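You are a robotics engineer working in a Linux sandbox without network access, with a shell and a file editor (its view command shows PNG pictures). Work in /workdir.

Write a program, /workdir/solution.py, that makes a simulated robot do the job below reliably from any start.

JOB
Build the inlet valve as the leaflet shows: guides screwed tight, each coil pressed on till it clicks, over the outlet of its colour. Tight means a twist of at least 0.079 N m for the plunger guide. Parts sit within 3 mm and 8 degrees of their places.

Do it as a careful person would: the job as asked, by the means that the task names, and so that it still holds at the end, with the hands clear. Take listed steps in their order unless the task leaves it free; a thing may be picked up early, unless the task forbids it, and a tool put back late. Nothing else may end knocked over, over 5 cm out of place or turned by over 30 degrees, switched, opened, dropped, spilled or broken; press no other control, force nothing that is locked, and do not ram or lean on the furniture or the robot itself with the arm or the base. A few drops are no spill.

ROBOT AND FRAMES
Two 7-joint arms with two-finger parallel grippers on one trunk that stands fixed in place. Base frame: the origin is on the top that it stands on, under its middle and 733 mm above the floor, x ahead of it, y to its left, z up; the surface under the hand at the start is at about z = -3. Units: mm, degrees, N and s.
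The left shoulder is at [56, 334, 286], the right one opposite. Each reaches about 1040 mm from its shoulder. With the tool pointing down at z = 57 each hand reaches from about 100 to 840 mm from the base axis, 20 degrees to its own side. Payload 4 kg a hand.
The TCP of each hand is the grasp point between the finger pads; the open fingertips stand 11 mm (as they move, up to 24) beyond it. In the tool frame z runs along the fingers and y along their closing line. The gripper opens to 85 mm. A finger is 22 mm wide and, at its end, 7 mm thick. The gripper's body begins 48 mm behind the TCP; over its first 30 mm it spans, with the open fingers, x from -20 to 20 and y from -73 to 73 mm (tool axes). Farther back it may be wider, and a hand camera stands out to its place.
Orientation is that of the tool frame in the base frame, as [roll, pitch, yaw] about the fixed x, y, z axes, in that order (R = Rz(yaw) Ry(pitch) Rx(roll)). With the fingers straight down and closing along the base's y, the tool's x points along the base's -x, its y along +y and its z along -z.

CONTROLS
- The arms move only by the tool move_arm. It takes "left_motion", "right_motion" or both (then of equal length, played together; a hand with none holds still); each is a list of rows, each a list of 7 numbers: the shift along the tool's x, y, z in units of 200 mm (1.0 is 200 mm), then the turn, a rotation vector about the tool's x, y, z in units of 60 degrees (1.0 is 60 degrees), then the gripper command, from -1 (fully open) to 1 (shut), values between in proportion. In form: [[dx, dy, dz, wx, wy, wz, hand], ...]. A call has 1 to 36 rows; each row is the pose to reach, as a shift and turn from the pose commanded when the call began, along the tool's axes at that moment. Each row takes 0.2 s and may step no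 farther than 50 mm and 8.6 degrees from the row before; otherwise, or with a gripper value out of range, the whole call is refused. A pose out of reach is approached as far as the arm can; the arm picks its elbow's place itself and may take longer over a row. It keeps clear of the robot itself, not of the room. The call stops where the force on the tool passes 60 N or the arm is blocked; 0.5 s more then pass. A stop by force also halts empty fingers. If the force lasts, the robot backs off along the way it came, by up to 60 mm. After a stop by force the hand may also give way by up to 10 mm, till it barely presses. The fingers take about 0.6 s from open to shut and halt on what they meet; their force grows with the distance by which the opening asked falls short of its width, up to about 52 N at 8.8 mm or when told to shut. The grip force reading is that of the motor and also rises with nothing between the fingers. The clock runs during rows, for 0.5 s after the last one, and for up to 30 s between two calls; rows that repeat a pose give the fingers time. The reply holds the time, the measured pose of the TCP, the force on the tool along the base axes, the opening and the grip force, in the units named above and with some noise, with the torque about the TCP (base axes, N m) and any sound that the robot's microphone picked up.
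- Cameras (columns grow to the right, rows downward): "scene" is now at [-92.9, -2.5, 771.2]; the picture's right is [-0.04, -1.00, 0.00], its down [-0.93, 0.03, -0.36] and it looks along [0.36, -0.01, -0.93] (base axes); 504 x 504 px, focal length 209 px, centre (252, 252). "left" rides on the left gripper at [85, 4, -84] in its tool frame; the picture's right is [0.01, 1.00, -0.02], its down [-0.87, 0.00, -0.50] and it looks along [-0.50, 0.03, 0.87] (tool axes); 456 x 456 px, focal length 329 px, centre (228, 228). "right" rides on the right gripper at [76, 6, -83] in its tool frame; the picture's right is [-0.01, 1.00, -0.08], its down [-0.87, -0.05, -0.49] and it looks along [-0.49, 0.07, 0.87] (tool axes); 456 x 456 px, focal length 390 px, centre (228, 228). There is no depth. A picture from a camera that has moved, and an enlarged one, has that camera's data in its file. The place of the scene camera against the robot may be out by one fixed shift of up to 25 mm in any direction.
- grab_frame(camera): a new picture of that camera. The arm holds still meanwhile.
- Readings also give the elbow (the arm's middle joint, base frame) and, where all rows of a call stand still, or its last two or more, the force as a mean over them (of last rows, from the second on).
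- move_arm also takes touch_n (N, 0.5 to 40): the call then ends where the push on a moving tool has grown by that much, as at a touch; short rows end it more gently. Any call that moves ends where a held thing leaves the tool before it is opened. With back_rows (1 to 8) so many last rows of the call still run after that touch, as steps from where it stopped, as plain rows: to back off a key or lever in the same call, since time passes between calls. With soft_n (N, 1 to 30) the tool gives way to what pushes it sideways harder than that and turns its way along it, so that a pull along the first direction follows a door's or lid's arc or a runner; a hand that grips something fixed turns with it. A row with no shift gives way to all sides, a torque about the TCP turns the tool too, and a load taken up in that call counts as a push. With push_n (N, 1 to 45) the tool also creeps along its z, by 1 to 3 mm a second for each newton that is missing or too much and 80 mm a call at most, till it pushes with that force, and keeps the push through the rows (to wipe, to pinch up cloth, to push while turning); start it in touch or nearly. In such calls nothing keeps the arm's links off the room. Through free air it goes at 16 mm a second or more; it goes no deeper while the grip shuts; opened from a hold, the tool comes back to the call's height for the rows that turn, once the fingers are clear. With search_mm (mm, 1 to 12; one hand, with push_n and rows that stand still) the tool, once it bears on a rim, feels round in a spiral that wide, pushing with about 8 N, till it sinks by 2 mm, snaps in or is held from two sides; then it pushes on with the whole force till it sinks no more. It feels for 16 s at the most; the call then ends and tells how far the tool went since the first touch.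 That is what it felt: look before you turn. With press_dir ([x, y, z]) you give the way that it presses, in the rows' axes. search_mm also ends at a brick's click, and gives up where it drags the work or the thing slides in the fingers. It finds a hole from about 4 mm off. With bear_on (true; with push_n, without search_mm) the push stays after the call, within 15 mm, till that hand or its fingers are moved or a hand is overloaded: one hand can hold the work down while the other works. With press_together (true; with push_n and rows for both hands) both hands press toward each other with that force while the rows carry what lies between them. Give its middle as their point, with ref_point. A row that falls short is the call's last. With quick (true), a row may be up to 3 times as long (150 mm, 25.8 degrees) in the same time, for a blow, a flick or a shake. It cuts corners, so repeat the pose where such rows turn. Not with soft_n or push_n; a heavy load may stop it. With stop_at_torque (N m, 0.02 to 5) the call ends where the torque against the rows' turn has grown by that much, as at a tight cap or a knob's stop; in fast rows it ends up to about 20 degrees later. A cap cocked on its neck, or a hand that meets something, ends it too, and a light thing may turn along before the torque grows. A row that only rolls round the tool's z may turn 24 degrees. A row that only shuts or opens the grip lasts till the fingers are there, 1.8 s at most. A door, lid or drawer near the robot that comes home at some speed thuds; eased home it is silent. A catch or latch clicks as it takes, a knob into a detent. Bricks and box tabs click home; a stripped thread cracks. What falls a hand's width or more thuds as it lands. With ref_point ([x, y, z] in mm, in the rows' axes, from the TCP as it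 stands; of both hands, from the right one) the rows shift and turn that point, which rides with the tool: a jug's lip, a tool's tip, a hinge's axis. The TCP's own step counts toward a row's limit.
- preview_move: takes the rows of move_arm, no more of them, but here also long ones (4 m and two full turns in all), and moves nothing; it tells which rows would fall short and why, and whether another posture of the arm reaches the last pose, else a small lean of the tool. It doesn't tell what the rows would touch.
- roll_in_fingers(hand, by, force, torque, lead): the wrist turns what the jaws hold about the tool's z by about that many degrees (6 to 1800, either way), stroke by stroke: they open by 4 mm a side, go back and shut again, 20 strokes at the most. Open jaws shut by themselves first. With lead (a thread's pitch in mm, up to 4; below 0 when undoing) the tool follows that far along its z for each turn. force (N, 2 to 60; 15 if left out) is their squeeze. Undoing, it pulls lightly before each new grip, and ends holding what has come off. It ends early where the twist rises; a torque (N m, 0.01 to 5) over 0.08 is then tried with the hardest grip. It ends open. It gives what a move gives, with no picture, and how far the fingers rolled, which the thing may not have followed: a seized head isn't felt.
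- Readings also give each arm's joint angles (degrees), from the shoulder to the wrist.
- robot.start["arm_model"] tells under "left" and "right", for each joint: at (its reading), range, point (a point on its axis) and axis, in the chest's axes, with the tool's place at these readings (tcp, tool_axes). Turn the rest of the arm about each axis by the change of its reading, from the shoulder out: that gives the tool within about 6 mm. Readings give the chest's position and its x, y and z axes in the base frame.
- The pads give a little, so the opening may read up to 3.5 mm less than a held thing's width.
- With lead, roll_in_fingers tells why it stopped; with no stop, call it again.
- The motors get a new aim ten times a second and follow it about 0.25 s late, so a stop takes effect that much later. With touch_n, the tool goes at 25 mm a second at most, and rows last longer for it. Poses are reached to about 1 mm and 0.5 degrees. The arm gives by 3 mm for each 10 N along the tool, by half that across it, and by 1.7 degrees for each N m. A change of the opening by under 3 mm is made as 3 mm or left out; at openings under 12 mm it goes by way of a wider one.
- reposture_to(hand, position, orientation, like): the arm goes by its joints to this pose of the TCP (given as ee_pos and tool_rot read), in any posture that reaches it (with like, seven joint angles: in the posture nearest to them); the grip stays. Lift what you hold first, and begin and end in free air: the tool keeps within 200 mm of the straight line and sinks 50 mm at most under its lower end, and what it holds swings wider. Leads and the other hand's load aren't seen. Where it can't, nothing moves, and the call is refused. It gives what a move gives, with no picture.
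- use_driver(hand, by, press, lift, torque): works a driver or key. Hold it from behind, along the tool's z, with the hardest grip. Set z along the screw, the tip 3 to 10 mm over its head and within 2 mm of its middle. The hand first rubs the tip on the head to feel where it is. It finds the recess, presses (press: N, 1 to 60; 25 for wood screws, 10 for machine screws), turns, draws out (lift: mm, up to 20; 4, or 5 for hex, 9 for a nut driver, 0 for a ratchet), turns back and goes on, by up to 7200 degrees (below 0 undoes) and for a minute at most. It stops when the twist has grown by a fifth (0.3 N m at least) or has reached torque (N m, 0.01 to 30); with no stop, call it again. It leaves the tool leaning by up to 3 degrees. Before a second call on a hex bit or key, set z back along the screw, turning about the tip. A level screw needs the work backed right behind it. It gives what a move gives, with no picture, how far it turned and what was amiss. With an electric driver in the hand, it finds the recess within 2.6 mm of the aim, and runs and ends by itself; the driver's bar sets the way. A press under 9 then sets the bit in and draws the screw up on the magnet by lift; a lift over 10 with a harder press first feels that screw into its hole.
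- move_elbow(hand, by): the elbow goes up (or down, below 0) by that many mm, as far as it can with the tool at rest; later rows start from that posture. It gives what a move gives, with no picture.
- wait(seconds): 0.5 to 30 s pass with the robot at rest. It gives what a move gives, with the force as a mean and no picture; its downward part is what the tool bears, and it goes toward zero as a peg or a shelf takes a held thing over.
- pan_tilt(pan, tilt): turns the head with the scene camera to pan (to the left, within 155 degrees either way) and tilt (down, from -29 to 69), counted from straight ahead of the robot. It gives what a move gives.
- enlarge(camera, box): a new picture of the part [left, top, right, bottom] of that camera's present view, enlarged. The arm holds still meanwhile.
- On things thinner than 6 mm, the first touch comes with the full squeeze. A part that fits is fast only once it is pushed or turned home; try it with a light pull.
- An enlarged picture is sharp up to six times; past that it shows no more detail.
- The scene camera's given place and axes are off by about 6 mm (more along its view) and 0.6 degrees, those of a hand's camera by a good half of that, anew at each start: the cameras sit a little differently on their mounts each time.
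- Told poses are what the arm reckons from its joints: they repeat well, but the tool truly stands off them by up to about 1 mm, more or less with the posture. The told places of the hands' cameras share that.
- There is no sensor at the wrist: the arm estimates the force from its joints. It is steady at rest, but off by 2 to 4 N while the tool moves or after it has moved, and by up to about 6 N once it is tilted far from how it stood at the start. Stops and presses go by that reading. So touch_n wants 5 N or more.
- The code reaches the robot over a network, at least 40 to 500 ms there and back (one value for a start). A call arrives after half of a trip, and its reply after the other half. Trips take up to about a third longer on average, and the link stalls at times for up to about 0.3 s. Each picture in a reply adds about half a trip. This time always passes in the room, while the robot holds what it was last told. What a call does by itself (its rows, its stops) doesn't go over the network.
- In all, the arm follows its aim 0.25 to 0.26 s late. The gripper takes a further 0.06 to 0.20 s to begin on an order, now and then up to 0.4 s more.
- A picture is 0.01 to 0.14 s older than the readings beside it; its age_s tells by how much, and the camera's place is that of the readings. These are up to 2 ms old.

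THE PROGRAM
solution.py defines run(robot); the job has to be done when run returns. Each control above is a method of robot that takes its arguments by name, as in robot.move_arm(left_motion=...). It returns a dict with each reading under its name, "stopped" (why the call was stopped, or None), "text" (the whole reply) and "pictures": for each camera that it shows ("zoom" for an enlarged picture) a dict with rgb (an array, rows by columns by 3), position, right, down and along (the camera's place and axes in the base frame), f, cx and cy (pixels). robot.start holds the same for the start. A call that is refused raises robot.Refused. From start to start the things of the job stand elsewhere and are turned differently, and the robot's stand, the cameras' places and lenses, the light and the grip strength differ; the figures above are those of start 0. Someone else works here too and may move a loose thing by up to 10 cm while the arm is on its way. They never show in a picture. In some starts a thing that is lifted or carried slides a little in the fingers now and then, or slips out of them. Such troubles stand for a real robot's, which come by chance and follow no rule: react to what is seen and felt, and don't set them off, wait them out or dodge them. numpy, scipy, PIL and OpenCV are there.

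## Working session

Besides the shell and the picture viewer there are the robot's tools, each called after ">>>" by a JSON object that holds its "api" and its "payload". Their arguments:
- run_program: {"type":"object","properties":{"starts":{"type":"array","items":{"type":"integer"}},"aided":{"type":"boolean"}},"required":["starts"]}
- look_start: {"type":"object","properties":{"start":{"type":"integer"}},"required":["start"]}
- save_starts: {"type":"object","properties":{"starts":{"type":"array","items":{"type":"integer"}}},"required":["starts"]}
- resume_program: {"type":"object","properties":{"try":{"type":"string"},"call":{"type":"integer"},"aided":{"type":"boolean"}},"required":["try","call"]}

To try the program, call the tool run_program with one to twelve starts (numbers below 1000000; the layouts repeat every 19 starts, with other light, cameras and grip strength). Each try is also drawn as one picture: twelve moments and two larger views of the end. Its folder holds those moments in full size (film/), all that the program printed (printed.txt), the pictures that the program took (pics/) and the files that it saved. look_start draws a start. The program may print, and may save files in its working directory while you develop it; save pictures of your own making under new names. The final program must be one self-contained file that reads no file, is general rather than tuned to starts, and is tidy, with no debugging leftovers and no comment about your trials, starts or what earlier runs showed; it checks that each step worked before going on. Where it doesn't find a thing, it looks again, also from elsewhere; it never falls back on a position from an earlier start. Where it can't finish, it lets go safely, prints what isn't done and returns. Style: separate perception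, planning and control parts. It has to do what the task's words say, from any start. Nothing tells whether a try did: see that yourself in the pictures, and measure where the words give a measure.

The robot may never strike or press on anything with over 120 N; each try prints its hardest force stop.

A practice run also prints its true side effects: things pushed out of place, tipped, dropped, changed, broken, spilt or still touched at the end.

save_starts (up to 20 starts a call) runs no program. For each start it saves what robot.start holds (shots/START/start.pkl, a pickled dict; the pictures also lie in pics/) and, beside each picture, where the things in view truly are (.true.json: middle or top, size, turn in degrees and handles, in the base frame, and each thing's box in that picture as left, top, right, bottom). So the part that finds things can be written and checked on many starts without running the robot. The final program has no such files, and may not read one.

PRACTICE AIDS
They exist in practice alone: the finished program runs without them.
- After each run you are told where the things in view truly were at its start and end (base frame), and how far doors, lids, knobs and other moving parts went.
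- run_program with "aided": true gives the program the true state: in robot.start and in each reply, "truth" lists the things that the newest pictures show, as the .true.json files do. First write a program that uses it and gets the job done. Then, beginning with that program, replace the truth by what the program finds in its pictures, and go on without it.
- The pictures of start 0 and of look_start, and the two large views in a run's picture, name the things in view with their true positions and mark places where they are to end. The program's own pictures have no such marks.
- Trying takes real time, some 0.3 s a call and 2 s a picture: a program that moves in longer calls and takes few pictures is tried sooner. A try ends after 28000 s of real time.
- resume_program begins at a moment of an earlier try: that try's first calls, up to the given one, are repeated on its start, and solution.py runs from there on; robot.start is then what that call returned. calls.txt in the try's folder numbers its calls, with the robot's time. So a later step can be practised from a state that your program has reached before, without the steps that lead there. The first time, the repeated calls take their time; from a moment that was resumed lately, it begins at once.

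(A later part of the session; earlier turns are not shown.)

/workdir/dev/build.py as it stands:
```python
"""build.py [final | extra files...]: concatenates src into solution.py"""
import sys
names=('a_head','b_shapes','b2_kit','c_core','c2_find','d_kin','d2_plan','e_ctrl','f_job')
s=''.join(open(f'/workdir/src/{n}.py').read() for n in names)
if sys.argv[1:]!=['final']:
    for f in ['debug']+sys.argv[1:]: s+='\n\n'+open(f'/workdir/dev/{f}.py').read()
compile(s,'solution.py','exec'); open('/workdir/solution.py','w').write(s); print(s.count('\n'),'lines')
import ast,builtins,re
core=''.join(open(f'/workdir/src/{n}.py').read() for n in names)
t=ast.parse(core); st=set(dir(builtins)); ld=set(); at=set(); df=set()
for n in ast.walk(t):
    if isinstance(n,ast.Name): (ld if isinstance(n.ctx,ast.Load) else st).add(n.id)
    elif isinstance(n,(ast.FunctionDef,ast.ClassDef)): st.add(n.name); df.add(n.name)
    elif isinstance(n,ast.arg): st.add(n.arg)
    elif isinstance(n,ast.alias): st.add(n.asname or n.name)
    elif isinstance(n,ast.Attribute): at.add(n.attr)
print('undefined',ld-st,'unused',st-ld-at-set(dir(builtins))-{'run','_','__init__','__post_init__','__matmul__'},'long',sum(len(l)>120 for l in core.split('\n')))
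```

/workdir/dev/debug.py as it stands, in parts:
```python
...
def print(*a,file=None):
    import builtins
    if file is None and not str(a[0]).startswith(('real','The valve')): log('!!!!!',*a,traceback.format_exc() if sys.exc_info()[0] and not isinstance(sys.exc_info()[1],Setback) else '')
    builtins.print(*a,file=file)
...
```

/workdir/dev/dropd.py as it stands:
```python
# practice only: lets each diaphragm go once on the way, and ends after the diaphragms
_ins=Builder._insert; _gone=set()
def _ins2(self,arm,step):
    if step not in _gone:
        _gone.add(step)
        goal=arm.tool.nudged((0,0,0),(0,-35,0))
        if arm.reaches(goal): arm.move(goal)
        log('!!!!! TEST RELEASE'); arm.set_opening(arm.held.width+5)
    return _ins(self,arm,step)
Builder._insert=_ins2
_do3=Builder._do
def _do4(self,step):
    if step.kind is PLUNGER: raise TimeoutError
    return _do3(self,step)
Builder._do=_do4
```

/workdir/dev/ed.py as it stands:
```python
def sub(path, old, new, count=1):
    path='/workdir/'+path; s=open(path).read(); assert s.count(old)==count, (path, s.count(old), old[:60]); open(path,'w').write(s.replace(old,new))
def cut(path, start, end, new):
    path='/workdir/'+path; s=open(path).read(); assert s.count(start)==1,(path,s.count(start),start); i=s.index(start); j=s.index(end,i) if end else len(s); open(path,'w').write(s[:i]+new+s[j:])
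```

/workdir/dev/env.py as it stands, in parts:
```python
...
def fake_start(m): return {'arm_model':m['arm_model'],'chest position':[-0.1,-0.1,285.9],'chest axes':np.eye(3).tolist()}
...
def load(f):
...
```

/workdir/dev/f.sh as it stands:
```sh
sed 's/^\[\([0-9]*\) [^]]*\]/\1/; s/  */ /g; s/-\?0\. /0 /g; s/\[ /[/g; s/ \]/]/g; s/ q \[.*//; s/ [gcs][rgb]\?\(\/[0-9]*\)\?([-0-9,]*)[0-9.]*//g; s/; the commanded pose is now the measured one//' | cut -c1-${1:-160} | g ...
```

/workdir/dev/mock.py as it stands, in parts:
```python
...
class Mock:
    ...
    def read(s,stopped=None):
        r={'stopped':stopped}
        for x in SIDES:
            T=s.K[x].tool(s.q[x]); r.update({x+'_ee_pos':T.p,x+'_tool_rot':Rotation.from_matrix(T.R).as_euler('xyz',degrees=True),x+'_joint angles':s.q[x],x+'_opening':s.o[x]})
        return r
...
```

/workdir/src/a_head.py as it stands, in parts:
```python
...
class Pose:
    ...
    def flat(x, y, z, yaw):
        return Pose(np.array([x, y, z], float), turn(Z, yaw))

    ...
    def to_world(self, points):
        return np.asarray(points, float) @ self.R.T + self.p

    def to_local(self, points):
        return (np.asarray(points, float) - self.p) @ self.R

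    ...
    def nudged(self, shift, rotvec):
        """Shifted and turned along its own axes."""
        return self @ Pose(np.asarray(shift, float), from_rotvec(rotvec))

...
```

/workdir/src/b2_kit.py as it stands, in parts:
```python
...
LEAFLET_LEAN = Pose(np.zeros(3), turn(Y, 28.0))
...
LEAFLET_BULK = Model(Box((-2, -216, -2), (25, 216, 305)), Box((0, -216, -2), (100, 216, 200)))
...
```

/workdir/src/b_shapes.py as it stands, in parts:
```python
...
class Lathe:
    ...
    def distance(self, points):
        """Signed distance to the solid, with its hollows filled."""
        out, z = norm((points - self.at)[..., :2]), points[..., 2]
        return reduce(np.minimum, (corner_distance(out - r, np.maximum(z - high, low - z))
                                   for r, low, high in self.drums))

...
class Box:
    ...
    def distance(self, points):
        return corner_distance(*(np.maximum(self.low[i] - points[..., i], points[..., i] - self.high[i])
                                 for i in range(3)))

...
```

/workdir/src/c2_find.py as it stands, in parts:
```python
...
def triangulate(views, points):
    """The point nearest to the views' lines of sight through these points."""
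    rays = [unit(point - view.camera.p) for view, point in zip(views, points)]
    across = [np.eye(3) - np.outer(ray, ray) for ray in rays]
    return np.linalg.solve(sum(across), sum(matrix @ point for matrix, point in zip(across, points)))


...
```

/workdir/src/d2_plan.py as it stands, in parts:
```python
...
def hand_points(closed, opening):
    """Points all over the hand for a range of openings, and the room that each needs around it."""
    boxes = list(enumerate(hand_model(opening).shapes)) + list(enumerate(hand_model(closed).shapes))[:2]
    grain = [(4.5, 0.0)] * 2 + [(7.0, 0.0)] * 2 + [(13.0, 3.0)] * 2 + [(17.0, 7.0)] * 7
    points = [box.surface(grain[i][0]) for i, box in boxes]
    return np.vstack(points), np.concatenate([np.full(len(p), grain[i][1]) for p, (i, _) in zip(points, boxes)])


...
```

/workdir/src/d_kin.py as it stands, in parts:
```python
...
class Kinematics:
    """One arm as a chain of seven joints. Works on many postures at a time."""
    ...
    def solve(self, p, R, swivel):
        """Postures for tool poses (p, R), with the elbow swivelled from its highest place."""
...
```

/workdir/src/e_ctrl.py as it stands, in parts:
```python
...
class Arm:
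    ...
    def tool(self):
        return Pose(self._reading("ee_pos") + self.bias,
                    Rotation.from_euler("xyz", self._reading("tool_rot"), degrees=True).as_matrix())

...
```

```bash
cd /workdir && python3 - <<'EOF'
exec(open('/workdir/dev/ed.py').read())
f='src/c2_find.py'
sub(f,'''    """The point nearest to the views' lines of sight through these points."""
''','''    """The point nearest to the views' lines of sight through these points.

    Lines that are nearly parallel tell nothing of the distance, which is then left as that of the first point.
    """
''')
sub(f,'''    return np.linalg.solve(sum(across), sum(matrix @ point for matrix, point in zip(across, points)))
''','''    misses = sum(matrix @ (point - points[0]) for matrix, point in zip(across, points))
    return points[0] + np.linalg.lstsq(sum(across), misses, rcond=0.045)[0]
''')
EOF
python3 dev/build.py && python3 dev/t_sq.py | awk '/squashed/{print $1,$(NF-2),$(NF-1),$NF}' | tr '\n' ';'; echo; python3 - <<'EOF'
exec(open('/workdir/dev/env.py').read())
m=pickle.load(open('/workdir/data/m100.pkl','rb')); K=Kinematics(fake_start(m),'right')
L=Pose.flat(469.44,135.53,2.11,-12)@LEAFLET_LEAN; pts,_=hand_points(6,6)
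T=Pose(np.array([399.9,-24.2,187.7]),K.tool([2,16,6,121,-60,64,37]).R)
for n,t in (('hand-over pose',T),('my test tilt',T.nudged((0,0,0),(0,-35,0))),('next presentation',Pose(np.array([400,-19,177.]),K.tool([4,24,4,124,-70,60,142]).R))):
    print(n,'gap to leaflet %.0f'%LEAFLET_BULK.distance(L.to_local(t.to_world(pts))).min())
EOF
```

```text
2487 lines
undefined {'setback', 'refusal'} unused set() long 0
041_start68/d038 0.76 1.3/ -0;045_start207/d030 0.56 0.5/ -1;045_start207/d033 0.51 0.7/ -2;050_start218/d034 0.67 1.7/ 0;050_start218/d057 0.57 1.6/ -3;050_start218/d059 0.46 1.6/ -1;050_start220/d033 0.62 1.4/ 0;050_start220/d043 0.65 0.7/ 1;050_start224/d024 0.60 0.9/ -0;050_start224/d041 0.60 0.7/ -0;050_start224/d046 0.58 0.5/ 0;050_start224/d057 0.53 0.2/ -1;050_start226/d033 0.59 1.0/ 1;050_start226/d035 0.51 1.4/ -3;050_start226/d047 0.71 1.4/ -0;050_start226/d053 0.60 0.8/ -0;050_start226/d055 0.56 0.4/ 1;050_start228/d038 0.63 1.1/ 0;050_start228/d062 0.61 0.5/ -1;
hand-over pose gap to leaflet 39
my test tilt gap to leaflet -12
next presentation gap to leaflet 46
```

```bash
cd /workdir && sed -i 's/if arm.reaches(goal): arm.move(goal)/if self.planner.is_clear(arm,self.planner.trace(arm,arm.joints,arm.tool,goal),10.0) and arm.reaches(goal): arm.move(goal)/' dev/dropd.py && python3 dev/build.py dropd
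```

```text
2504 lines
undefined {'refusal', 'setback'} unused set() long 0
```

>>> {"api": "run_program", "payload": {"starts": [224,226,218,231], "aided": true}}

```text
start 224: the program ran to its end; ended at 2679 s after 1249 calls; force stops 0; side effects: none; picture: runs/051_start224/film.png
truly, at the start (base frame, mm): valve diaphragm middle [421.0, 4.0, -3.0], turned 87.0 degrees; steel plunger middle [270.0, 282.0, 7.0], turned -81.0 degrees; valve diaphragm middle [449.0, 50.0, -3.0], turned 1.0 degrees; steel plunger middle [288.0, 223.0, 7.0], turned -80.0 degrees; valve diaphragm middle [302.0, -132.0, -3.0], turned -127.0 degrees; steel plunger middle [296.0, 179.0, 7.0], turned -80.0 degrees; inlet sieve middle [330.0, -206.0, 0.0], turned 159.0 degrees; plunger guide middle [249.0, 110.0, 2.0], turned 1.0 degrees; red valve coil middle [384.0, -189.0, 3.0], turned -33.0 degrees; plunger guide middle [213.0, -30.0, 2.0], turned 22.0 degrees; blue valve coil middle [268.0, -174.0, 3.0], turned 11.0 degrees; plunger guide middle [443.0, 163.0, 2.0], turned 49.0 degrees; green valve coil middle [158.0, -81.0, 3.0], turned 150.0 degrees; inlet valve leaflet middle [631.0, 61.0, 123.0], turned -84.0 degrees
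truly, at the end (base frame, mm): valve diaphragm middle [527.0, 2.0, -3.0], turned -123.0 degrees; steel plunger middle [270.0, 282.0, 7.0], turned -81.0 degrees; valve diaphragm middle [330.0, -9.0, 43.0], turned 179.0 degrees; steel plunger middle [288.0, 223.0, 7.0], turned -80.0 degrees; valve diaphragm middle [321.0, 43.0, 43.0], turned -135.0 degrees; steel plunger middle [296.0, 179.0, 7.0], turned -80.0 degrees; inlet sieve middle [330.0, -206.0, 0.0], turned 159.0 degrees; plunger guide middle [249.0, 110.0, 2.0], turned 1.0 degrees; red valve coil middle [384.0, -189.0, 3.0], turned -33.0 degrees; plunger guide middle [213.0, -30.0, 2.0], turned 22.0 degrees; blue valve coil middle [268.0, -174.0, 3.0], turned 11.0 degrees; plunger guide middle [443.0, 163.0, 2.0], turned 49.0 degrees; green valve coil middle [158.0, -81.0, 3.0], turned 150.0 degrees
diaphragm over the red outlet: the diaphragm slipped out of the fingers
diaphragm over the blue outlet: the diaphragm slipped out of the fingers
diaphragm over the blue outlet: the diaphragm is not seen between the fingers
diaphragm over the green outlet: no diaphragm was found that could be gripped
diaphragm over the green outlet: no diaphragm was found that could be gripped
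Not done: diaphragm over the green outlet, plunger over the red outlet, plunger over the blue outlet, plunger over the green outlet, guide over the red outlet, guide over the blue outlet, guide over the green outlet, coil over the red outlet, coil over the blue outlet, coil over the green outlet, sieve in the inlet.
real 2383 s

start 226: the program ran to its end; ended at 557 s after 383 calls; force stops 0; side effects: none; picture: runs/051_start226/film.png
truly, at the start (base frame, mm): valve diaphragm middle [394.0, 310.0, 7.0], turned -117.0 degrees; inlet sieve middle [389.0, -203.0, 10.0], turned 74.0 degrees; plunger guide middle [367.0, 63.0, 12.0], turned -112.0 degrees; red valve coil middle [159.0, -330.0, 13.0], turned -133.0 degrees; plunger guide middle [341.0, -100.0, 12.0], turned -92.0 degrees; blue valve coil middle [267.0, -144.0, 13.0], turned 174.0 degrees; plunger guide middle [40.0, 131.0, 12.0], turned -73.0 degrees; green valve coil middle [239.0, -84.0, 13.0], turned -114.0 degrees; inlet valve leaflet middle [562.0, 115.0, 132.0], turned -102.0 degrees
truly, at the end (base frame, mm): valve diaphragm middle [264.0, 5.0, 53.0], turned 45.0 degrees; valve diaphragm middle [266.0, 108.0, 53.0], turned 143.0 degrees; valve diaphragm middle [266.0, 57.0, 53.0], turned 83.0 degrees; inlet sieve middle [389.0, -203.0, 10.0], turned 74.0 degrees; plunger guide middle [367.0, 63.0, 12.0], turned -112.0 degrees; red valve coil middle [159.0, -330.0, 13.0], turned -133.0 degrees; plunger guide middle [341.0, -100.0, 12.0], turned -92.0 degrees; blue valve coil middle [267.0, -144.0, 13.0], turned 174.0 degrees; plunger guide middle [40.0, 131.0, 12.0], turned -73.0 degrees; green valve coil middle [239.0, -84.0, 13.0], turned -114.0 degrees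; inlet valve leaflet middle [562.0, 115.0, 132.0], turned -102.0 degrees
diaphragm over the red outlet: the diaphragm slipped out of the fingers
diaphragm over the red outlet: the diaphragm is no longer where it was seen
diaphragm over the blue outlet: the diaphragm slipped out of the fingers
diaphragm over the green outlet: the diaphragm slipped out of the fingers
diaphragm over the green outlet: the diaphragm cannot be fitted as it lies in the fingers
dev limit
real 445 s

start 218: the program ran to its end; ended at 696 s after 406 calls; force stops 0; side effects: none; picture: runs/051_start218/film.png
truly, at the start (base frame, mm): valve diaphragm middle [447.0, 355.0, 6.0], turned 159.0 degrees; steel plunger middle [237.0, 243.0, 16.0], turned -79.0 degrees; valve diaphragm middle [500.0, 214.0, 6.0], turned 141.0 degrees; steel plunger middle [254.0, 184.0, 16.0], turned -73.0 degrees; inlet sieve middle [208.0, -117.0, 9.0], turned -161.0 degrees; plunger guide middle [188.0, 56.0, 11.0], turned 108.0 degrees; red valve coil middle [231.0, -282.0, 12.0], turned -136.0 degrees; plunger guide middle [81.0, 69.0, 11.0], turned 121.0 degrees; blue valve coil middle [316.0, -115.0, 12.0], turned 112.0 degrees; plunger guide middle [137.0, -102.0, 11.0], turned 152.0 degrees; green valve coil middle [376.0, 104.0, 12.0], turned 40.0 degrees; inlet valve leaflet middle [583.0, -7.0, 132.0], turned -79.0 degrees
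truly, at the end (base frame, mm): valve diaphragm middle [282.0, 12.0, 52.0], turned -157.0 degrees; valve diaphragm middle [272.0, 63.0, 52.0], turned -28.0 degrees; valve diaphragm middle [293.0, -38.0, 52.0], turned 141.0 degrees; inlet sieve middle [208.0, -117.0, 9.0], turned -161.0 degrees; plunger guide middle [188.0, 56.0, 11.0], turned 108.0 degrees; red valve coil middle [231.0, -282.0, 12.0], turned -136.0 degrees; plunger guide middle [81.0, 69.0, 11.0], turned 121.0 degrees; blue valve coil middle [401.0, -134.0, 12.0], turned 90.0 degrees; plunger guide middle [137.0, -102.0, 11.0], turned 152.0 degrees; green valve coil middle [376.0, 104.0, 12.0], turned 40.0 degrees; inlet valve leaflet middle [583.0, -7.0, 132.0], turned -79.0 degrees
diaphragm over the red outlet: the diaphragm slipped out of the fingers
diaphragm over the blue outlet: the diaphragm slipped out of the fingers
diaphragm over the green outlet: the diaphragm slipped out of the fingers
dev limit
real 600 s

start 231: the program ran to its end; ended at 468 s after 323 calls; force stops 0; side effects: none; picture: runs/051_start231/film.png
truly, at the start (base frame, mm): valve diaphragm middle [521.0, 167.0, 3.0], turned -8.0 degrees; inlet sieve middle [436.0, 196.0, 6.0], turned 125.0 degrees; plunger guide middle [325.0, -65.0, 8.0], turned 66.0 degrees; plunger guide middle [406.0, -37.0, 8.0], turned -110.0 degrees; blue valve coil middle [63.0, -224.0, 9.0], turned 90.0 degrees; plunger guide middle [134.0, 13.0, 8.0], turned -156.0 degrees; green valve coil middle [196.0, -237.0, 9.0], turned 52.0 degrees; inlet valve leaflet middle [355.0, -355.0, 128.0], turned -134.0 degrees
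truly, at the end (base frame, mm): valve diaphragm middle [192.0, -64.0, 49.0], turned -55.0 degrees; valve diaphragm middle [155.0, -101.0, 49.0], turned -7.0 degrees; inlet sieve middle [436.0, 196.0, 6.0], turned 125.0 degrees; plunger guide middle [325.0, -65.0, 8.0], turned 66.0 degrees; plunger guide middle [406.0, -37.0, 8.0], turned -110.0 degrees; blue valve coil middle [63.0, -224.0, 9.0], turned 90.0 degrees; plunger guide middle [134.0, 13.0, 8.0], turned -156.0 degrees; inlet valve leaflet middle [355.0, -355.0, 128.0], turned -134.0 degrees
diaphragm over the red outlet: the diaphragm is no longer where it was seen
diaphragm over the red outlet: the diaphragm slipped out of the fingers
diaphragm over the blue outlet: the diaphragm slipped out of the fingers
diaphragm over the green outlet: the diaphragm slipped out of the fingers
dev limit
real 361 s
```

```bash
cd /workdir && grep colours runs/051_start224/log.txt | cut -c1-220; sed -n '/===== diaphragm over the blue/,$p' runs/051_start224/log.txt | bash dev/f.sh 210 | sed 's/ p\(\/90\)\?([-0-9,]*)[0-9.]*//g' | head -75
```

```text
[95 150s/94] colours ('red', 'blue', 'green') scene error [  4.83 -14.54   4.82] [ 0.17 -0.3   0.26] rack [288.52 222.92  -9.48] leaflet [538.46  50.04  -8.81]
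161 ===== diaphragm over the blue outlet
161 go left [425. 5. 23.] tilt 0 yaw -165 cost 0.8/3.4 open 25.6
165 found d(421,4,-2)0.99 d025_find
166 rest diap 0.91 d [-0.3 -0.1 0] rot [0.1 -0.1 0] ERR [0.4 0 0.5] tilt 0/0 d026_rest
166 go left [425. 5. 23.] tilt 0 yaw -165 cost 0.8/2.8 open 25.6
171 last diap 0.87 d [-0.1 -0.2 0] rot [0 0 -0.] ERR [0.3 -0.2 0.5] tilt 0/0 d027_last
174 took left diaphragm o 5.3 gf 77.4 grip [-2.96 -0.33 7.88]
178 !!!!! TEST RELEASE
179 move_arm l [424.1, 4.3, 131.7] F [-0.9, 1.4, -0.3] o 16.8 {'heard': 'thud'} []
179 !!!!! diaphragm over the blue outlet: the diaphragm slipped out of the fingers 
199 found d/103(504,10,-2)1.00 d/103(528,0,-2)0.73 d028_find
199 ===== diaphragm over the blue outlet
199 go right [493. 17. 19.] tilt 10 yaw -47 cost 1.4/2.2 open 30.14
205 found d/103(503,10,-2)1.01 d(526,1,-2)0.81 d029_find
206 rest diap 0.78 d [-0.1 0.9 0] rot [0 0 7.5] ERR [-0.4 0.2 0.4] tilt 103/103 d030_rest
206 go right [493. 19. 19.] tilt 10 yaw -55 cost 1.4/1.4 open 30.14
211 last diap 0.80 d [0.2 -0.3 0] rot [-0.1 0 -0.1] ERR [-0.1 -0.1 0.4] tilt 103/103 d031_last
214 took right diaphragm o 7.6 gf 59.1 grip [-5.76 -0.49 -3.31]
216 go right [400 -20 178.] tilt 53 yaw 90 cost 5.5/6.3 open 24.14
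217 REFUSED reposture_to was refused: it found no way there; nothing moved
223 held diap 0.65 d [2.2 1.2 2.2] rot [0 30.2 -0.1] ERR [2. 1.4 1.7] tilt 50/81 d032_held
223 go left [398. 30 175.] tilt 81 yaw 1 cost 0.0/2.5 open 25.6
227 two diap 0.24 d [1.6 0.2 0.4] rot [-10.5 -0.3 -0.3] ERR [0.2 0.3 -2.2] tilt 50/91 d033_two
227 go left [398. 30 175.] tilt 81 yaw 1 cost 0.0/2.1 open 25.6
234 took left diaphragm o 8.9 gf 56.3 grip [0.16 2.41 8.01]
234 let go o 10.6 at [68.65 -6.4 178.55]
239 go left [330 -6. 69.] tilt 1 yaw -169 cost 0.0/2.3 open 19.6
243 held diap 0.23 d [-0.2 -2.1 0] rot [0 0 -0.] ERR [3.5 1.1 -0.1] tilt 38/0 d034_held
243 go right [262. -11. 134.] tilt 45 yaw 0 cost 6.3/9.1 open 85.0
250 two diap 0.29 d [-0.7 -0.1 -1.] rot [-0.5 -1.7 -2.2] ERR [3. -0.5 -0.9] tilt 37/2 d035_two
250 !!!!! diaphragm over the blue outlet: the diaphragm is not seen between the fingers 
251 go left [450 47. 23.] tilt 1 yaw -164 cost 0.0/0.3 open 19.6
259 move_arm l [449.5, 47.6, 25.8] F [-0.6, 0.0, 2.3] o 5.6 touch []
259 let go o 5.6 at [127.5 31.47 2.76]
261 ===== diaphragm over the blue outlet
261 go left [450 45. 23.] tilt 0 yaw -120 cost 0.0/0.2 open 25.6
265 found d/103(527,2,-2)0.89 d(439,45,-2)1.11 d036_find
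266 rest diap 0.89 d [0.3 0.4 0] rot [0.1 0 0] ERR [0.7 0.3 0.5] tilt 0/0 d037_rest
266 go left [440 46. 23.] tilt 0 yaw -90 cost 0.0/0.2 open 25.6
271 last diap 0.86 d [-0.2 -0.3 0] rot [0 0 0.] ERR [0.5 0 0.5] tilt 0/0 d038_last
274 took left diaphragm o 5.3 gf 76.8 grip [0.91 -0.39 7.68]
276 go left [331. -9. 69.] tilt 0 yaw -80 cost 0.0/2.0 open 19.6
280 held diap 0.58 d [0.4 0.7 0] rot [0 -0.3 0.1] ERR [0.2 0 -0.9] tilt 0/0 d039_held
281 place [-0.12 0.28 0]
284 move_arm l [329.8, -10.1, 68.4] F [-0.5, -0.4, 2.5] o 5.3 touch []
284 let go o 5.3 at [-0.42 -0.19 45.71]
287 seat diap 0.76 d [-0.3 -0.2 0] rot [0.2 0 0] ERR [-0.1 0.5 0.5] tilt 0/0 d040_seat
287 examined diaphragm over the blue outlet 46.00005068000592
287 ===== diaphragm over the green outlet
287 go right [516. 6. 16.] tilt 0 yaw -15 cost 14.9/15.8 open 25.6
295 found d/103(526,2,-2)0.83 d041_find
296 rest diap 0.46 d [0.4 -0.1 0] rot [0 0.1 5.4] ERR [0.2 0 0.4] tilt 103/103 d042_rest
296 go left [518. -10 87.] tilt 15 yaw 60 cost 0.8/2.0 open 85.0
305 rest diap 0.51 d [0.7 0 0] rot [0 0 5.2] ERR [0.5 0.1 0.4] tilt 103/103 d043_rest
305 free diap 0.53 d [-0.3 0 0] rot [-3. 3. -0.2] ERR [0.2 0.1 0.4] tilt 103/101 d044_free
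305 go left [497. 36. 80.] tilt 30 yaw -60 cost 1.9/2.8 open 85.0
309 rest diap 0.68 d [0.5 -0.9 0] rot [0 0 5.7] ERR [0.3 -0.8 0.4] tilt 103/103 d045_rest
329 found d/103(528,1,-2)0.73 d046_find
329 go left [544. 21. 173.] tilt 0 yaw -140 cost 0.0/0.9 open 85.0
334 found d/103(527,2,-2)0.94 d/103(550,-24,-2)0.37 d047_find
334 go right [516. 5. 16.] tilt 0 yaw -15 cost 14.9/15.7 open 25.6
342 found d/103(526,1,-2)0.83 d048_find
343 rest diap 0.46 d [-0.2 -0.6 0] rot [0 0.1 -9.5] ERR [0.3 -0.3 0.4] tilt 103/103 d049_rest
343 go left [518. -12. 87.] tilt 15 yaw 60 cost 0.8/1.7 open 85.0
351 rest diap 0.52 d [-0.3 -0.4 0] rot [0 0 -9.6] ERR [0.2 -0.1 0.4] tilt 103/103 d050_rest
351 free diap 0.51 d [-0.2 -0.1 0.3] rot [3.9 -0.3 1.3] ERR [0 -0.2 0.6] tilt 103/102 d051_free
351 go left [497. 35. 80.] tilt 30 yaw -60 cost 1.9/2.8 open 85.0
355 rest diap 0.68 d [-0.1 -1.1 0] rot [0 0 -9.3] ERR [0.4 -0.7 0.4] tilt 103/103 d052_rest
355 go left [355. -13. 183.] tilt 0 yaw -100 cost 0.0/0.5 open 85.0
358 found d053_find
358 go left [355. -31. 142.] tilt 0 yaw -120 cost 0.0/0.2 open 85.0
361 found d/103(225,-23,-2)0.71 d/103(337,40,11)0.36 d/103(354,-54,11)0.37 d054_find
362 rest diap 0.07 d [-2.7 5.6 0] rot [0 0 -15.8] ERR [23.3 -24.2 -30.3] tilt 0/90 d055_rest
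362 go left [369. -38. 104.] tilt 15 yaw 140 cost 0.8/1.4 open 85.0
365 rest diap 0.05 d [-2. 2.7 0] rot [0 0 -1.9] ERR [24. -27.2 -30.3] tilt 0/90 d056_rest
```

```bash
cd /workdir && python3 dev/build.py final && cp solution.py old/final_052.py && rm -rf old/src_052 && cp -r src old/src_052 && wc solution.py && grep -n -i -E "debug|truth|trial|pickle|open\(|imwrite|np\.save|start [0-9]" solution.py | head -20; diff old/final_048.py solution.py
```

```text
2383 lines
undefined {'setback', 'refusal'} unused set() long 0
  2383  13802 116663 solution.py
336a337
>     soft: bool = False      # whether it squashes between the fingers
346a348,351
>     def pinch(self, width):
>         """The opening to ask for where it is so wide; a soft part gives way in proportion to its width."""
>         return width - self.squeeze * (width / self.width if self.soft else 1.0)
> 
365c370
<     hold=7.5, waist=5.0, squeeze=8.0, entry=SEAT_RIM, stop=46.0, home=46.0)
---
>     hold=7.5, waist=5.0, squeeze=8.0, entry=SEAT_RIM, stop=46.0, home=46.0, soft=True)
874a880,889
> def squashed(pose, squash):
>     """A pose that also flattens its part along the vector `squash`, by that vector's length as a share."""
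>     return Pose(pose.p, pose.R - np.outer(squash, unit(squash) @ pose.R))
> 
> 
> def unsquashed(pose):
>     left, _, right = np.linalg.svd(pose.R)
>     return Pose(pose.p, left @ right)
> 
> 
876c891,894
<     """The point nearest to the views' lines of sight through these points."""
---
>     """The point nearest to the views' lines of sight through these points.
> 
>     Lines that are nearly parallel tell nothing of the distance, which is then left as that of the first point.
>     """
879c897,898
<     return np.linalg.solve(sum(across), sum(matrix @ point for matrix, point in zip(across, points)))
---
>     misses = sum(matrix @ (point - points[0]) for matrix, point in zip(across, points))
>     return points[0] + np.linalg.lstsq(sum(across), misses, rcond=0.045)[0]
882c901
< def refine_by_two(first, second, kind, pose):
---
> def refine_by_two(first, second, kind, pose, squash=ORIGIN.p):
885c904
<     guesses = [turned.shifted(mm * sight) for mm in range(-14, 15, 2)
---
>     guesses = [squashed(turned.shifted(mm * sight), squash) for mm in range(-14, 15, 2)
887a907
>     other = unsquashed(other)
945,946c965
<     A soft part has lost the share `squash` of its width. One view cannot tell how far away the part is,
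<     so that is left as it was.
---
>     A soft part is flattened by `squash`. One view cannot tell how far away the part is, so that is left as it was.
949c968
<     pose = Pose(pose.p, pose.R - squash * np.outer(tool.R[:, 1], tool.R[:, 1] @ pose.R))
---
>     pose = squashed(pose, squash)
960,961c979
<     left, _, right = np.linalg.svd(fit[0].R)
<     return Pose(fit[0].p, left @ right), fit[1]
---
>     return unsquashed(fit[0]), fit[1]
1576,1577c1594,1595
<         """The share of its width that a soft part has lost between the fingers."""
<         return max(0.0, 1.0 - (self.opening + 0.3) / self.held.width) if self.held.part.kind is DIAPHRAGM else 0.0
---
>         """The fingers' closing line, as long as the share of its width that a soft part has lost between them."""
>         return self.held.part.kind.soft * max(0.0, 1.0 - (self.opening + 0.3) / self.held.width) * self.tool.R[:, 1]
1648c1666
<         self.set_opening(width - part.kind.squeeze)
---
>         self.set_opening(part.kind.pinch(width))
2162c2180,2184
<         if arm.feel(tool.advanced(-5.0), 8.0, 3.0) or (arm.feel(tool, 8.0) and norm(arm.tool.p - tool.p) > 2.0):
---
>         try:
>             if arm.feel(tool.advanced(-5.0), 8.0, 3.0) or (arm.feel(tool, 8.0) and norm(arm.tool.p - tool.p) > 2.0):
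>                 raise Setback(f"the fingers met something beside the {part.kind.name}")
>             arm.take(part, plan.option.closed)
>         except Setback:
2164,2165c2186
<             raise Setback(f"the fingers met something beside the {part.kind.name}")
<         arm.take(part, plan.option.closed)
---
>             raise
2173c2194
<     def _confirm(self, helper, kind, view, pose, share):
---
>     def _confirm(self, arm, view, pose, share):
2175c2196,2197
<         corrected, seen = refine_by_two(view, self.surveyor.close_up(helper, kind, pose), kind, pose)
---
>         kind, helper = arm.held.part.kind, self.planner.other(arm)
>         corrected, seen = refine_by_two(view, self.surveyor.close_up(helper, kind, pose), kind, pose, arm.squash)
2189c2211
<                 pose = self._confirm(helper, kind, view, pose, share)
---
>                 pose = self._confirm(arm, view, pose, share)
2217c2239
<         pose = self._confirm(taker, kind, view, pose, share)
---
>         pose = self._confirm(giver, view, pose, share)
```

>>> {"api": "run_program", "payload": {"starts": [232,233,234,235,236,237,238,239,240,241,242,243]}}

```text
start 232: the program ran to its end; ended at 1276 s after 612 calls; force stops 0; side effects: none; picture: runs/052_start232/film.png
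truly, at the start (base frame, mm): inlet sieve middle [209.0, 184.0, 8.0], turned 140.0 degrees; plunger guide middle [364.0, 245.0, 10.0], turned -93.0 degrees; red valve coil middle [453.0, -69.0, 11.0], turned 4.0 degrees; plunger guide middle [316.0, 335.0, 10.0], turned 42.0 degrees; blue valve coil middle [347.0, -224.0, 11.0], turned 76.0 degrees; plunger guide middle [317.0, -118.0, 10.0], turned -114.0 degrees; green valve coil middle [207.0, -316.0, 11.0], turned -138.0 degrees; inlet valve leaflet middle [570.0, 102.0, 131.0], turned -81.0 degrees
truly, at the end (base frame, mm): inlet sieve middle [324.0, 69.0, 55.0], turned 117.0 degrees; plunger guide middle [268.0, 61.0, 64.0], turned -109.0 degrees; red valve coil middle [264.0, 113.0, 72.0], turned -82.0 degrees; plunger guide middle [261.0, 113.0, 64.0], turned -139.0 degrees; blue valve coil middle [271.0, 61.0, 72.0], turned -83.0 degrees; plunger guide middle [275.0, 10.0, 64.0], turned 162.0 degrees; green valve coil middle [278.0, 10.0, 72.0], turned -83.0 degrees
The valve is built.

start 233: the program ran to its end; ended at 1172 s after 588 calls; force stops 0; side effects: none; picture: runs/052_start233/film.png
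truly, at the start (base frame, mm): steel plunger middle [403.0, 332.0, 8.0], turned -95.0 degrees; valve diaphragm middle [539.0, 216.0, -2.0], turned -175.0 degrees; steel plunger middle [400.0, 287.0, 8.0], turned -95.0 degrees; steel plunger middle [396.0, 242.0, 8.0], turned -95.0 degrees; inlet sieve middle [334.0, -267.0, 1.0], turned -176.0 degrees; plunger guide middle [139.0, 98.0, 3.0], turned -126.0 degrees; red valve coil middle [517.0, -56.0, 4.0], turned -21.0 degrees; plunger guide middle [527.0, 49.0, 3.0], turned 131.0 degrees; blue valve coil middle [434.0, -279.0, 4.0], turned 105.0 degrees; plunger guide middle [470.0, 208.0, 3.0], turned -97.0 degrees; green valve coil middle [519.0, -140.0, 4.0], turned -42.0 degrees; inlet valve leaflet middle [703.0, 58.0, 124.0], turned -89.0 degrees
truly, at the end (base frame, mm): inlet sieve middle [437.0, 49.0, 48.0], turned 165.0 degrees; plunger guide middle [381.0, 53.0, 57.0], turned 133.0 degrees; red valve coil middle [388.0, 105.0, 65.0], turned -95.0 degrees; plunger guide middle [385.0, 105.0, 57.0], turned 131.0 degrees; blue valve coil middle [384.0, 53.0, 65.0], turned -95.0 degrees; plunger guide middle [377.0, 1.0, 57.0], turned 117.0 degrees; green valve coil middle [380.0, 1.0, 65.0], turned -95.0 degrees
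diaphragm over the red outlet: the diaphragm is no longer where it was seen
The valve is built.

start 234: the program ran to its end; ended at 1328 s after 645 calls; force stops 0; side effects: none; picture: runs/052_start234/film.png
truly, at the start (base frame, mm): inlet sieve middle [233.0, -101.0, 8.0], turned 41.0 degrees; plunger guide middle [85.0, 57.0, 9.0], turned -158.0 degrees; red valve coil middle [156.0, -230.0, 11.0], turned -64.0 degrees; plunger guide middle [164.0, 278.0, 9.0], turned -120.0 degrees; blue valve coil middle [192.0, 172.0, 11.0], turned -127.0 degrees; plunger guide middle [78.0, 179.0, 9.0], turned -158.0 degrees; green valve coil middle [307.0, -162.0, 11.0], turned 24.0 degrees; inlet valve leaflet middle [468.0, 40.0, 130.0], turned -81.0 degrees
truly, at the end (base frame, mm): inlet sieve middle [240.0, 27.0, 55.0], turned 69.0 degrees; plunger guide middle [197.0, -36.0, 64.0], turned -166.0 degrees; red valve coil middle [176.0, 66.0, 72.0], turned -78.0 degrees; plunger guide middle [185.0, 14.0, 64.0], turned 59.0 degrees; blue valve coil middle [188.0, 15.0, 72.0], turned -77.0 degrees; plunger guide middle [173.0, 65.0, 64.0], turned 73.0 degrees; green valve coil middle [200.0, -36.0, 72.0], turned -77.0 degrees
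The valve is built.

start 235: the program ran to its end; ended at 1237 s after 556 calls; force stops 0; side effects: none; picture: runs/052_start235/film.png
truly, at the start (base frame, mm): valve diaphragm middle [357.0, 167.0, -2.0], turned -75.0 degrees; valve diaphragm middle [358.0, 1.0, -2.0], turned 68.0 degrees; inlet sieve middle [219.0, -232.0, 1.0], turned 150.0 degrees; plunger guide middle [400.0, 250.0, 3.0], turned 41.0 degrees; red valve coil middle [327.0, -263.0, 4.0], turned -84.0 degrees; plunger guide middle [219.0, 235.0, 3.0], turned 59.0 degrees; blue valve coil middle [191.0, 285.0, 4.0], turned -138.0 degrees; plunger guide middle [374.0, -66.0, 3.0], turned -173.0 degrees; green valve coil middle [281.0, -123.0, 4.0], turned -144.0 degrees; inlet valve leaflet middle [558.0, 48.0, 123.0], turned -101.0 degrees
truly, at the end (base frame, mm): inlet sieve middle [302.0, 19.0, 48.0], turned -161.0 degrees; plunger guide middle [247.0, 30.0, 57.0], turned -131.0 degrees; red valve coil middle [260.0, 80.0, 65.0], turned -102.0 degrees; plunger guide middle [257.0, 81.0, 57.0], turned 110.0 degrees; blue valve coil middle [250.0, 29.0, 65.0], turned -101.0 degrees; plunger guide middle [237.0, -21.0, 57.0], turned 157.0 degrees; green valve coil middle [240.0, -22.0, 65.0], turned -102.0 degrees
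The valve is built.

start 236: the program ran to its end; ended at 1375 s after 584 calls; force stops 0; side effects: none; picture: runs/052_start236/film.png
truly, at the start (base frame, mm): valve diaphragm middle [320.0, -85.0, -2.0], turned -81.0 degrees; steel plunger middle [400.0, 353.0, 8.0], turned -102.0 degrees; valve diaphragm middle [492.0, 244.0, -2.0], turned -31.0 degrees; steel plunger middle [391.0, 309.0, 8.0], turned -102.0 degrees; steel plunger middle [381.0, 265.0, 8.0], turned -102.0 degrees; inlet sieve middle [226.0, -280.0, 1.0], turned 75.0 degrees; plunger guide middle [570.0, 244.0, 3.0], turned -63.0 degrees; red valve coil middle [473.0, -163.0, 4.0], turned -173.0 degrees; plunger guide middle [364.0, 226.0, 3.0], turned 103.0 degrees; blue valve coil middle [635.0, 219.0, 4.0], turned 169.0 degrees; plunger guide middle [394.0, 431.0, 3.0], turned -172.0 degrees; green valve coil middle [420.0, -53.0, 4.0], turned 147.0 degrees; inlet valve leaflet middle [648.0, -50.0, 123.0], turned -98.0 degrees
truly, at the end (base frame, mm): inlet sieve middle [397.0, 67.0, 48.0], turned 108.0 degrees; plunger guide middle [353.0, 130.0, 57.0], turned -174.0 degrees; red valve coil middle [356.0, 129.0, 65.0], turned -102.0 degrees; plunger guide middle [342.0, 79.0, 57.0], turned 141.0 degrees; blue valve coil middle [345.0, 78.0, 65.0], turned -102.0 degrees; plunger guide middle [332.0, 28.0, 57.0], turned -160.0 degrees; green valve coil middle [335.0, 27.0, 65.0], turned -102.0 degrees
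The valve is built.

start 237: the program ran to its end; ended at 2607 s after 1103 calls; force stops 0; side effects: none; picture: runs/052_start237/film.png
truly, at the start (base frame, mm): valve diaphragm middle [500.0, 214.0, 6.0], turned 141.0 degrees; steel plunger middle [254.0, 183.0, 16.0], turned -73.0 degrees; inlet sieve middle [208.0, -117.0, 9.0], turned -161.0 degrees; plunger guide middle [188.0, 56.0, 11.0], turned 108.0 degrees; red valve coil middle [231.0, -282.0, 12.0], turned -136.0 degrees; plunger guide middle [81.0, 69.0, 11.0], turned 121.0 degrees; blue valve coil middle [316.0, -115.0, 12.0], turned 112.0 degrees; plunger guide middle [137.0, -102.0, 11.0], turned 152.0 degrees; green valve coil middle [376.0, 104.0, 12.0], turned 40.0 degrees; inlet valve leaflet middle [583.0, -7.0, 132.0], turned -79.0 degrees
truly, at the end (base frame, mm): inlet sieve middle [208.0, -117.0, 9.0], turned -161.0 degrees; plunger guide middle [188.0, 56.0, 11.0], turned 108.0 degrees; red valve coil middle [231.0, -282.0, 12.0], turned -136.0 degrees; plunger guide middle [81.0, 69.0, 11.0], turned 121.0 degrees; blue valve coil middle [316.0, -115.0, 12.0], turned 112.0 degrees; plunger guide middle [137.0, -102.0, 11.0], turned 152.0 degrees; green valve coil middle [376.0, 104.0, 12.0], turned 40.0 degrees
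diaphragm over the green outlet: no diaphragm was found that could be gripped
diaphragm over the green outlet: the left hand fell short: out of reach
diaphragm over the green outlet: the left hand fell short: out of reach
diaphragm over the green outlet: no diaphragm was found that could be gripped
Not done: diaphragm over the green outlet, plunger over the red outlet, plunger over the blue outlet, plunger over the green outlet, guide over the red outlet, guide over the blue outlet, guide over the green outlet, coil over the red outlet, coil over the blue outlet, coil over the green outlet, sieve in the inlet.

start 238: the program ran to its end; ended at 1186 s after 576 calls; force stops 0; side effects: none; picture: runs/052_start238/film.png
truly, at the start (base frame, mm): steel plunger middle [399.0, 245.0, 13.0], turned -105.0 degrees; valve diaphragm middle [470.0, 101.0, 3.0], turned -141.0 degrees; steel plunger middle [392.0, 180.0, 13.0], turned -102.0 degrees; valve diaphragm middle [483.0, -29.0, 3.0], turned -100.0 degrees; steel plunger middle [383.0, 136.0, 13.0], turned -102.0 degrees; inlet sieve middle [416.0, -160.0, 6.0], turned 167.0 degrees; plunger guide middle [569.0, 203.0, 8.0], turned -17.0 degrees; red valve coil middle [475.0, -202.0, 9.0], turned 119.0 degrees; plunger guide middle [204.0, 246.0, 8.0], turned -118.0 degrees; blue valve coil middle [467.0, -90.0, 9.0], turned -125.0 degrees; plunger guide middle [398.0, -204.0, 8.0], turned -34.0 degrees; green valve coil middle [292.0, -289.0, 9.0], turned 42.0 degrees; inlet valve leaflet middle [672.0, -135.0, 129.0], turned -100.0 degrees
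truly, at the end (base frame, mm): inlet sieve middle [399.0, -61.0, 53.0], turned -175.0 degrees; plunger guide middle [355.0, 1.0, 62.0], turned -100.0 degrees; red valve coil middle [358.0, 0.0, 70.0], turned -102.0 degrees; plunger guide middle [345.0, -50.0, 62.0], turned -130.0 degrees; blue valve coil middle [348.0, -50.0, 70.0], turned -101.0 degrees; plunger guide middle [334.0, -101.0, 62.0], turned 140.0 degrees; green valve coil middle [337.0, -101.0, 70.0], turned -103.0 degrees
The valve is built.

start 239: the program ran to its end; ended at 1196 s after 579 calls; force stops 0; side effects: none; picture: runs/052_start239/film.png
truly, at the start (base frame, mm): valve diaphragm middle [417.0, 159.0, 6.0], turned -171.0 degrees; inlet sieve middle [132.0, -224.0, 9.0], turned -110.0 degrees; plunger guide middle [412.0, 19.0, 11.0], turned -150.0 degrees; red valve coil middle [72.0, -66.0, 12.0], turned -140.0 degrees; plunger guide middle [190.0, 334.0, 11.0], turned 62.0 degrees; blue valve coil middle [310.0, 129.0, 12.0], turned 127.0 degrees; plunger guide middle [339.0, 314.0, 11.0], turned 91.0 degrees; green valve coil middle [250.0, -249.0, 12.0], turned 49.0 degrees; inlet valve leaflet middle [586.0, -51.0, 132.0], turned -85.0 degrees
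truly, at the end (base frame, mm): inlet sieve middle [320.0, -14.0, 56.0], turned -78.0 degrees; plunger guide middle [264.0, -16.0, 65.0], turned 139.0 degrees; red valve coil middle [266.0, 36.0, 73.0], turned -89.0 degrees; plunger guide middle [266.0, -68.0, 65.0], turned -163.0 degrees; blue valve coil middle [267.0, -16.0, 73.0], turned -89.0 degrees; plunger guide middle [263.0, 36.0, 65.0], turned 108.0 degrees; green valve coil middle [269.0, -68.0, 73.0], turned -88.0 degrees
The valve is built.

start 240: the program ran to its end; ended at 1192 s after 598 calls; force stops 0; side effects: none; picture: runs/052_start240/film.png
truly, at the start (base frame, mm): steel plunger middle [294.0, 237.0, 13.0], turned -99.0 degrees; inlet sieve middle [180.0, 177.0, 6.0], turned 81.0 degrees; plunger guide middle [58.0, 172.0, 8.0], turned 163.0 degrees; red valve coil middle [230.0, -136.0, 9.0], turned 168.0 degrees; plunger guide middle [370.0, 310.0, 8.0], turned 141.0 degrees; blue valve coil middle [130.0, -279.0, 9.0], turned 169.0 degrees; plunger guide middle [181.0, 22.0, 8.0], turned 64.0 degrees; green valve coil middle [320.0, -104.0, 9.0], turned 75.0 degrees; inlet valve leaflet middle [557.0, -122.0, 129.0], turned -92.0 degrees
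truly, at the end (base frame, mm): inlet sieve middle [321.0, 41.0, 53.0], turned 73.0 degrees; plunger guide middle [273.0, 101.0, 62.0], turned -113.0 degrees; red valve coil middle [276.0, 100.0, 70.0], turned -99.0 degrees; plunger guide middle [266.0, 49.0, 62.0], turned 159.0 degrees; blue valve coil middle [269.0, 49.0, 70.0], turned -98.0 degrees; plunger guide middle [258.0, -2.0, 62.0], turned 160.0 degrees; green valve coil middle [261.0, -3.0, 70.0], turned -99.0 degrees
diaphragm over the blue outlet: the diaphragm is no longer where it was seen
plunger over the red outlet: the plunger is not seen between the fingers
The valve is built.

start 241: the program ran to its end; ended at 1797 s after 854 calls; force stops 0; side effects: none; picture: runs/052_start241/film.png
truly, at the start (base frame, mm): valve diaphragm middle [337.0, 1.0, -2.0], turned 151.0 degrees; valve diaphragm middle [364.0, 130.0, -2.0], turned -84.0 degrees; inlet sieve middle [93.0, 239.0, 1.0], turned -119.0 degrees; plunger guide middle [173.0, 219.0, 3.0], turned 155.0 degrees; red valve coil middle [267.0, -211.0, 4.0], turned 129.0 degrees; plunger guide middle [246.0, 351.0, 3.0], turned 58.0 degrees; blue valve coil middle [113.0, -142.0, 4.0], turned 142.0 degrees; plunger guide middle [324.0, 259.0, 3.0], turned -60.0 degrees; green valve coil middle [149.0, 52.0, 4.0], turned -155.0 degrees; inlet valve leaflet middle [527.0, -95.0, 124.0], turned -80.0 degrees
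truly, at the end (base frame, mm): inlet sieve middle [286.0, -62.0, 48.0], turned -165.0 degrees; plunger guide middle [231.0, -61.0, 57.0], turned 105.0 degrees; red valve coil middle [234.0, -9.0, 65.0], turned -91.0 degrees; plunger guide middle [230.0, -113.0, 57.0], turned 75.0 degrees; blue valve coil middle [234.0, -61.0, 65.0], turned -92.0 degrees; green valve coil middle [233.0, -113.0, 65.0], turned -91.0 degrees
coil over the blue outlet: the coil slipped out of the fingers
The valve is built.

start 242: the program ran to its end; ended at 1253 s after 615 calls; force stops 0; side effects: none; picture: runs/052_start242/film.png
truly, at the start (base frame, mm): valve diaphragm middle [375.0, 96.0, 7.0], turned -52.0 degrees; steel plunger middle [265.0, 187.0, 17.0], turned -78.0 degrees; inlet sieve middle [400.0, -271.0, 10.0], turned -131.0 degrees; plunger guide middle [434.0, -16.0, 12.0], turned -48.0 degrees; red valve coil middle [392.0, -141.0, 13.0], turned -2.0 degrees; plunger guide middle [103.0, 94.0, 12.0], turned 4.0 degrees; blue valve coil middle [192.0, 13.0, 13.0], turned 123.0 degrees; plunger guide middle [102.0, 244.0, 12.0], turned 148.0 degrees; green valve coil middle [268.0, -404.0, 13.0], turned 85.0 degrees; inlet valve leaflet middle [593.0, 155.0, 132.0], turned -71.0 degrees
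truly, at the end (base frame, mm): inlet sieve middle [360.0, 13.0, 57.0], turned -60.0 degrees; plunger guide middle [305.0, 1.0, 66.0], turned 132.0 degrees; red valve coil middle [297.0, 53.0, 74.0], turned -78.0 degrees; plunger guide middle [294.0, 52.0, 66.0], turned 176.0 degrees; blue valve coil middle [308.0, 2.0, 74.0], turned -77.0 degrees; plunger guide middle [316.0, -49.0, 66.0], turned 81.0 degrees; green valve coil middle [319.0, -49.0, 74.0], turned -78.0 degrees
The valve is built.

start 243: the program ran to its end; ended at 1035 s after 552 calls; force stops 0; side effects: none; picture: runs/052_start243/film.png
truly, at the start (base frame, mm): valve diaphragm middle [421.0, 4.0, -3.0], turned 87.0 degrees; valve diaphragm middle [449.0, 50.0, -3.0], turned 1.0 degrees; inlet sieve middle [330.0, -206.0, 0.0], turned 159.0 degrees; plunger guide middle [249.0, 110.0, 2.0], turned 1.0 degrees; red valve coil middle [384.0, -189.0, 3.0], turned -33.0 degrees; plunger guide middle [213.0, -30.0, 2.0], turned 22.0 degrees; blue valve coil middle [268.0, -174.0, 3.0], turned 11.0 degrees; plunger guide middle [443.0, 163.0, 2.0], turned 49.0 degrees; green valve coil middle [158.0, -81.0, 3.0], turned 150.0 degrees; inlet valve leaflet middle [631.0, 61.0, 123.0], turned -84.0 degrees
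truly, at the end (base frame, mm): inlet sieve middle [385.0, 2.0, 47.0], turned 155.0 degrees; plunger guide middle [321.0, 43.0, 56.0], turned 134.0 degrees; red valve coil middle [324.0, 43.0, 64.0], turned -80.0 degrees; plunger guide middle [340.0, -59.0, 56.0], turned 103.0 degrees; blue valve coil middle [333.0, -8.0, 64.0], turned -79.0 degrees; plunger guide middle [330.0, -8.0, 56.0], turned -137.0 degrees; green valve coil middle [343.0, -59.0, 64.0], turned -80.0 degrees
The valve is built.
```

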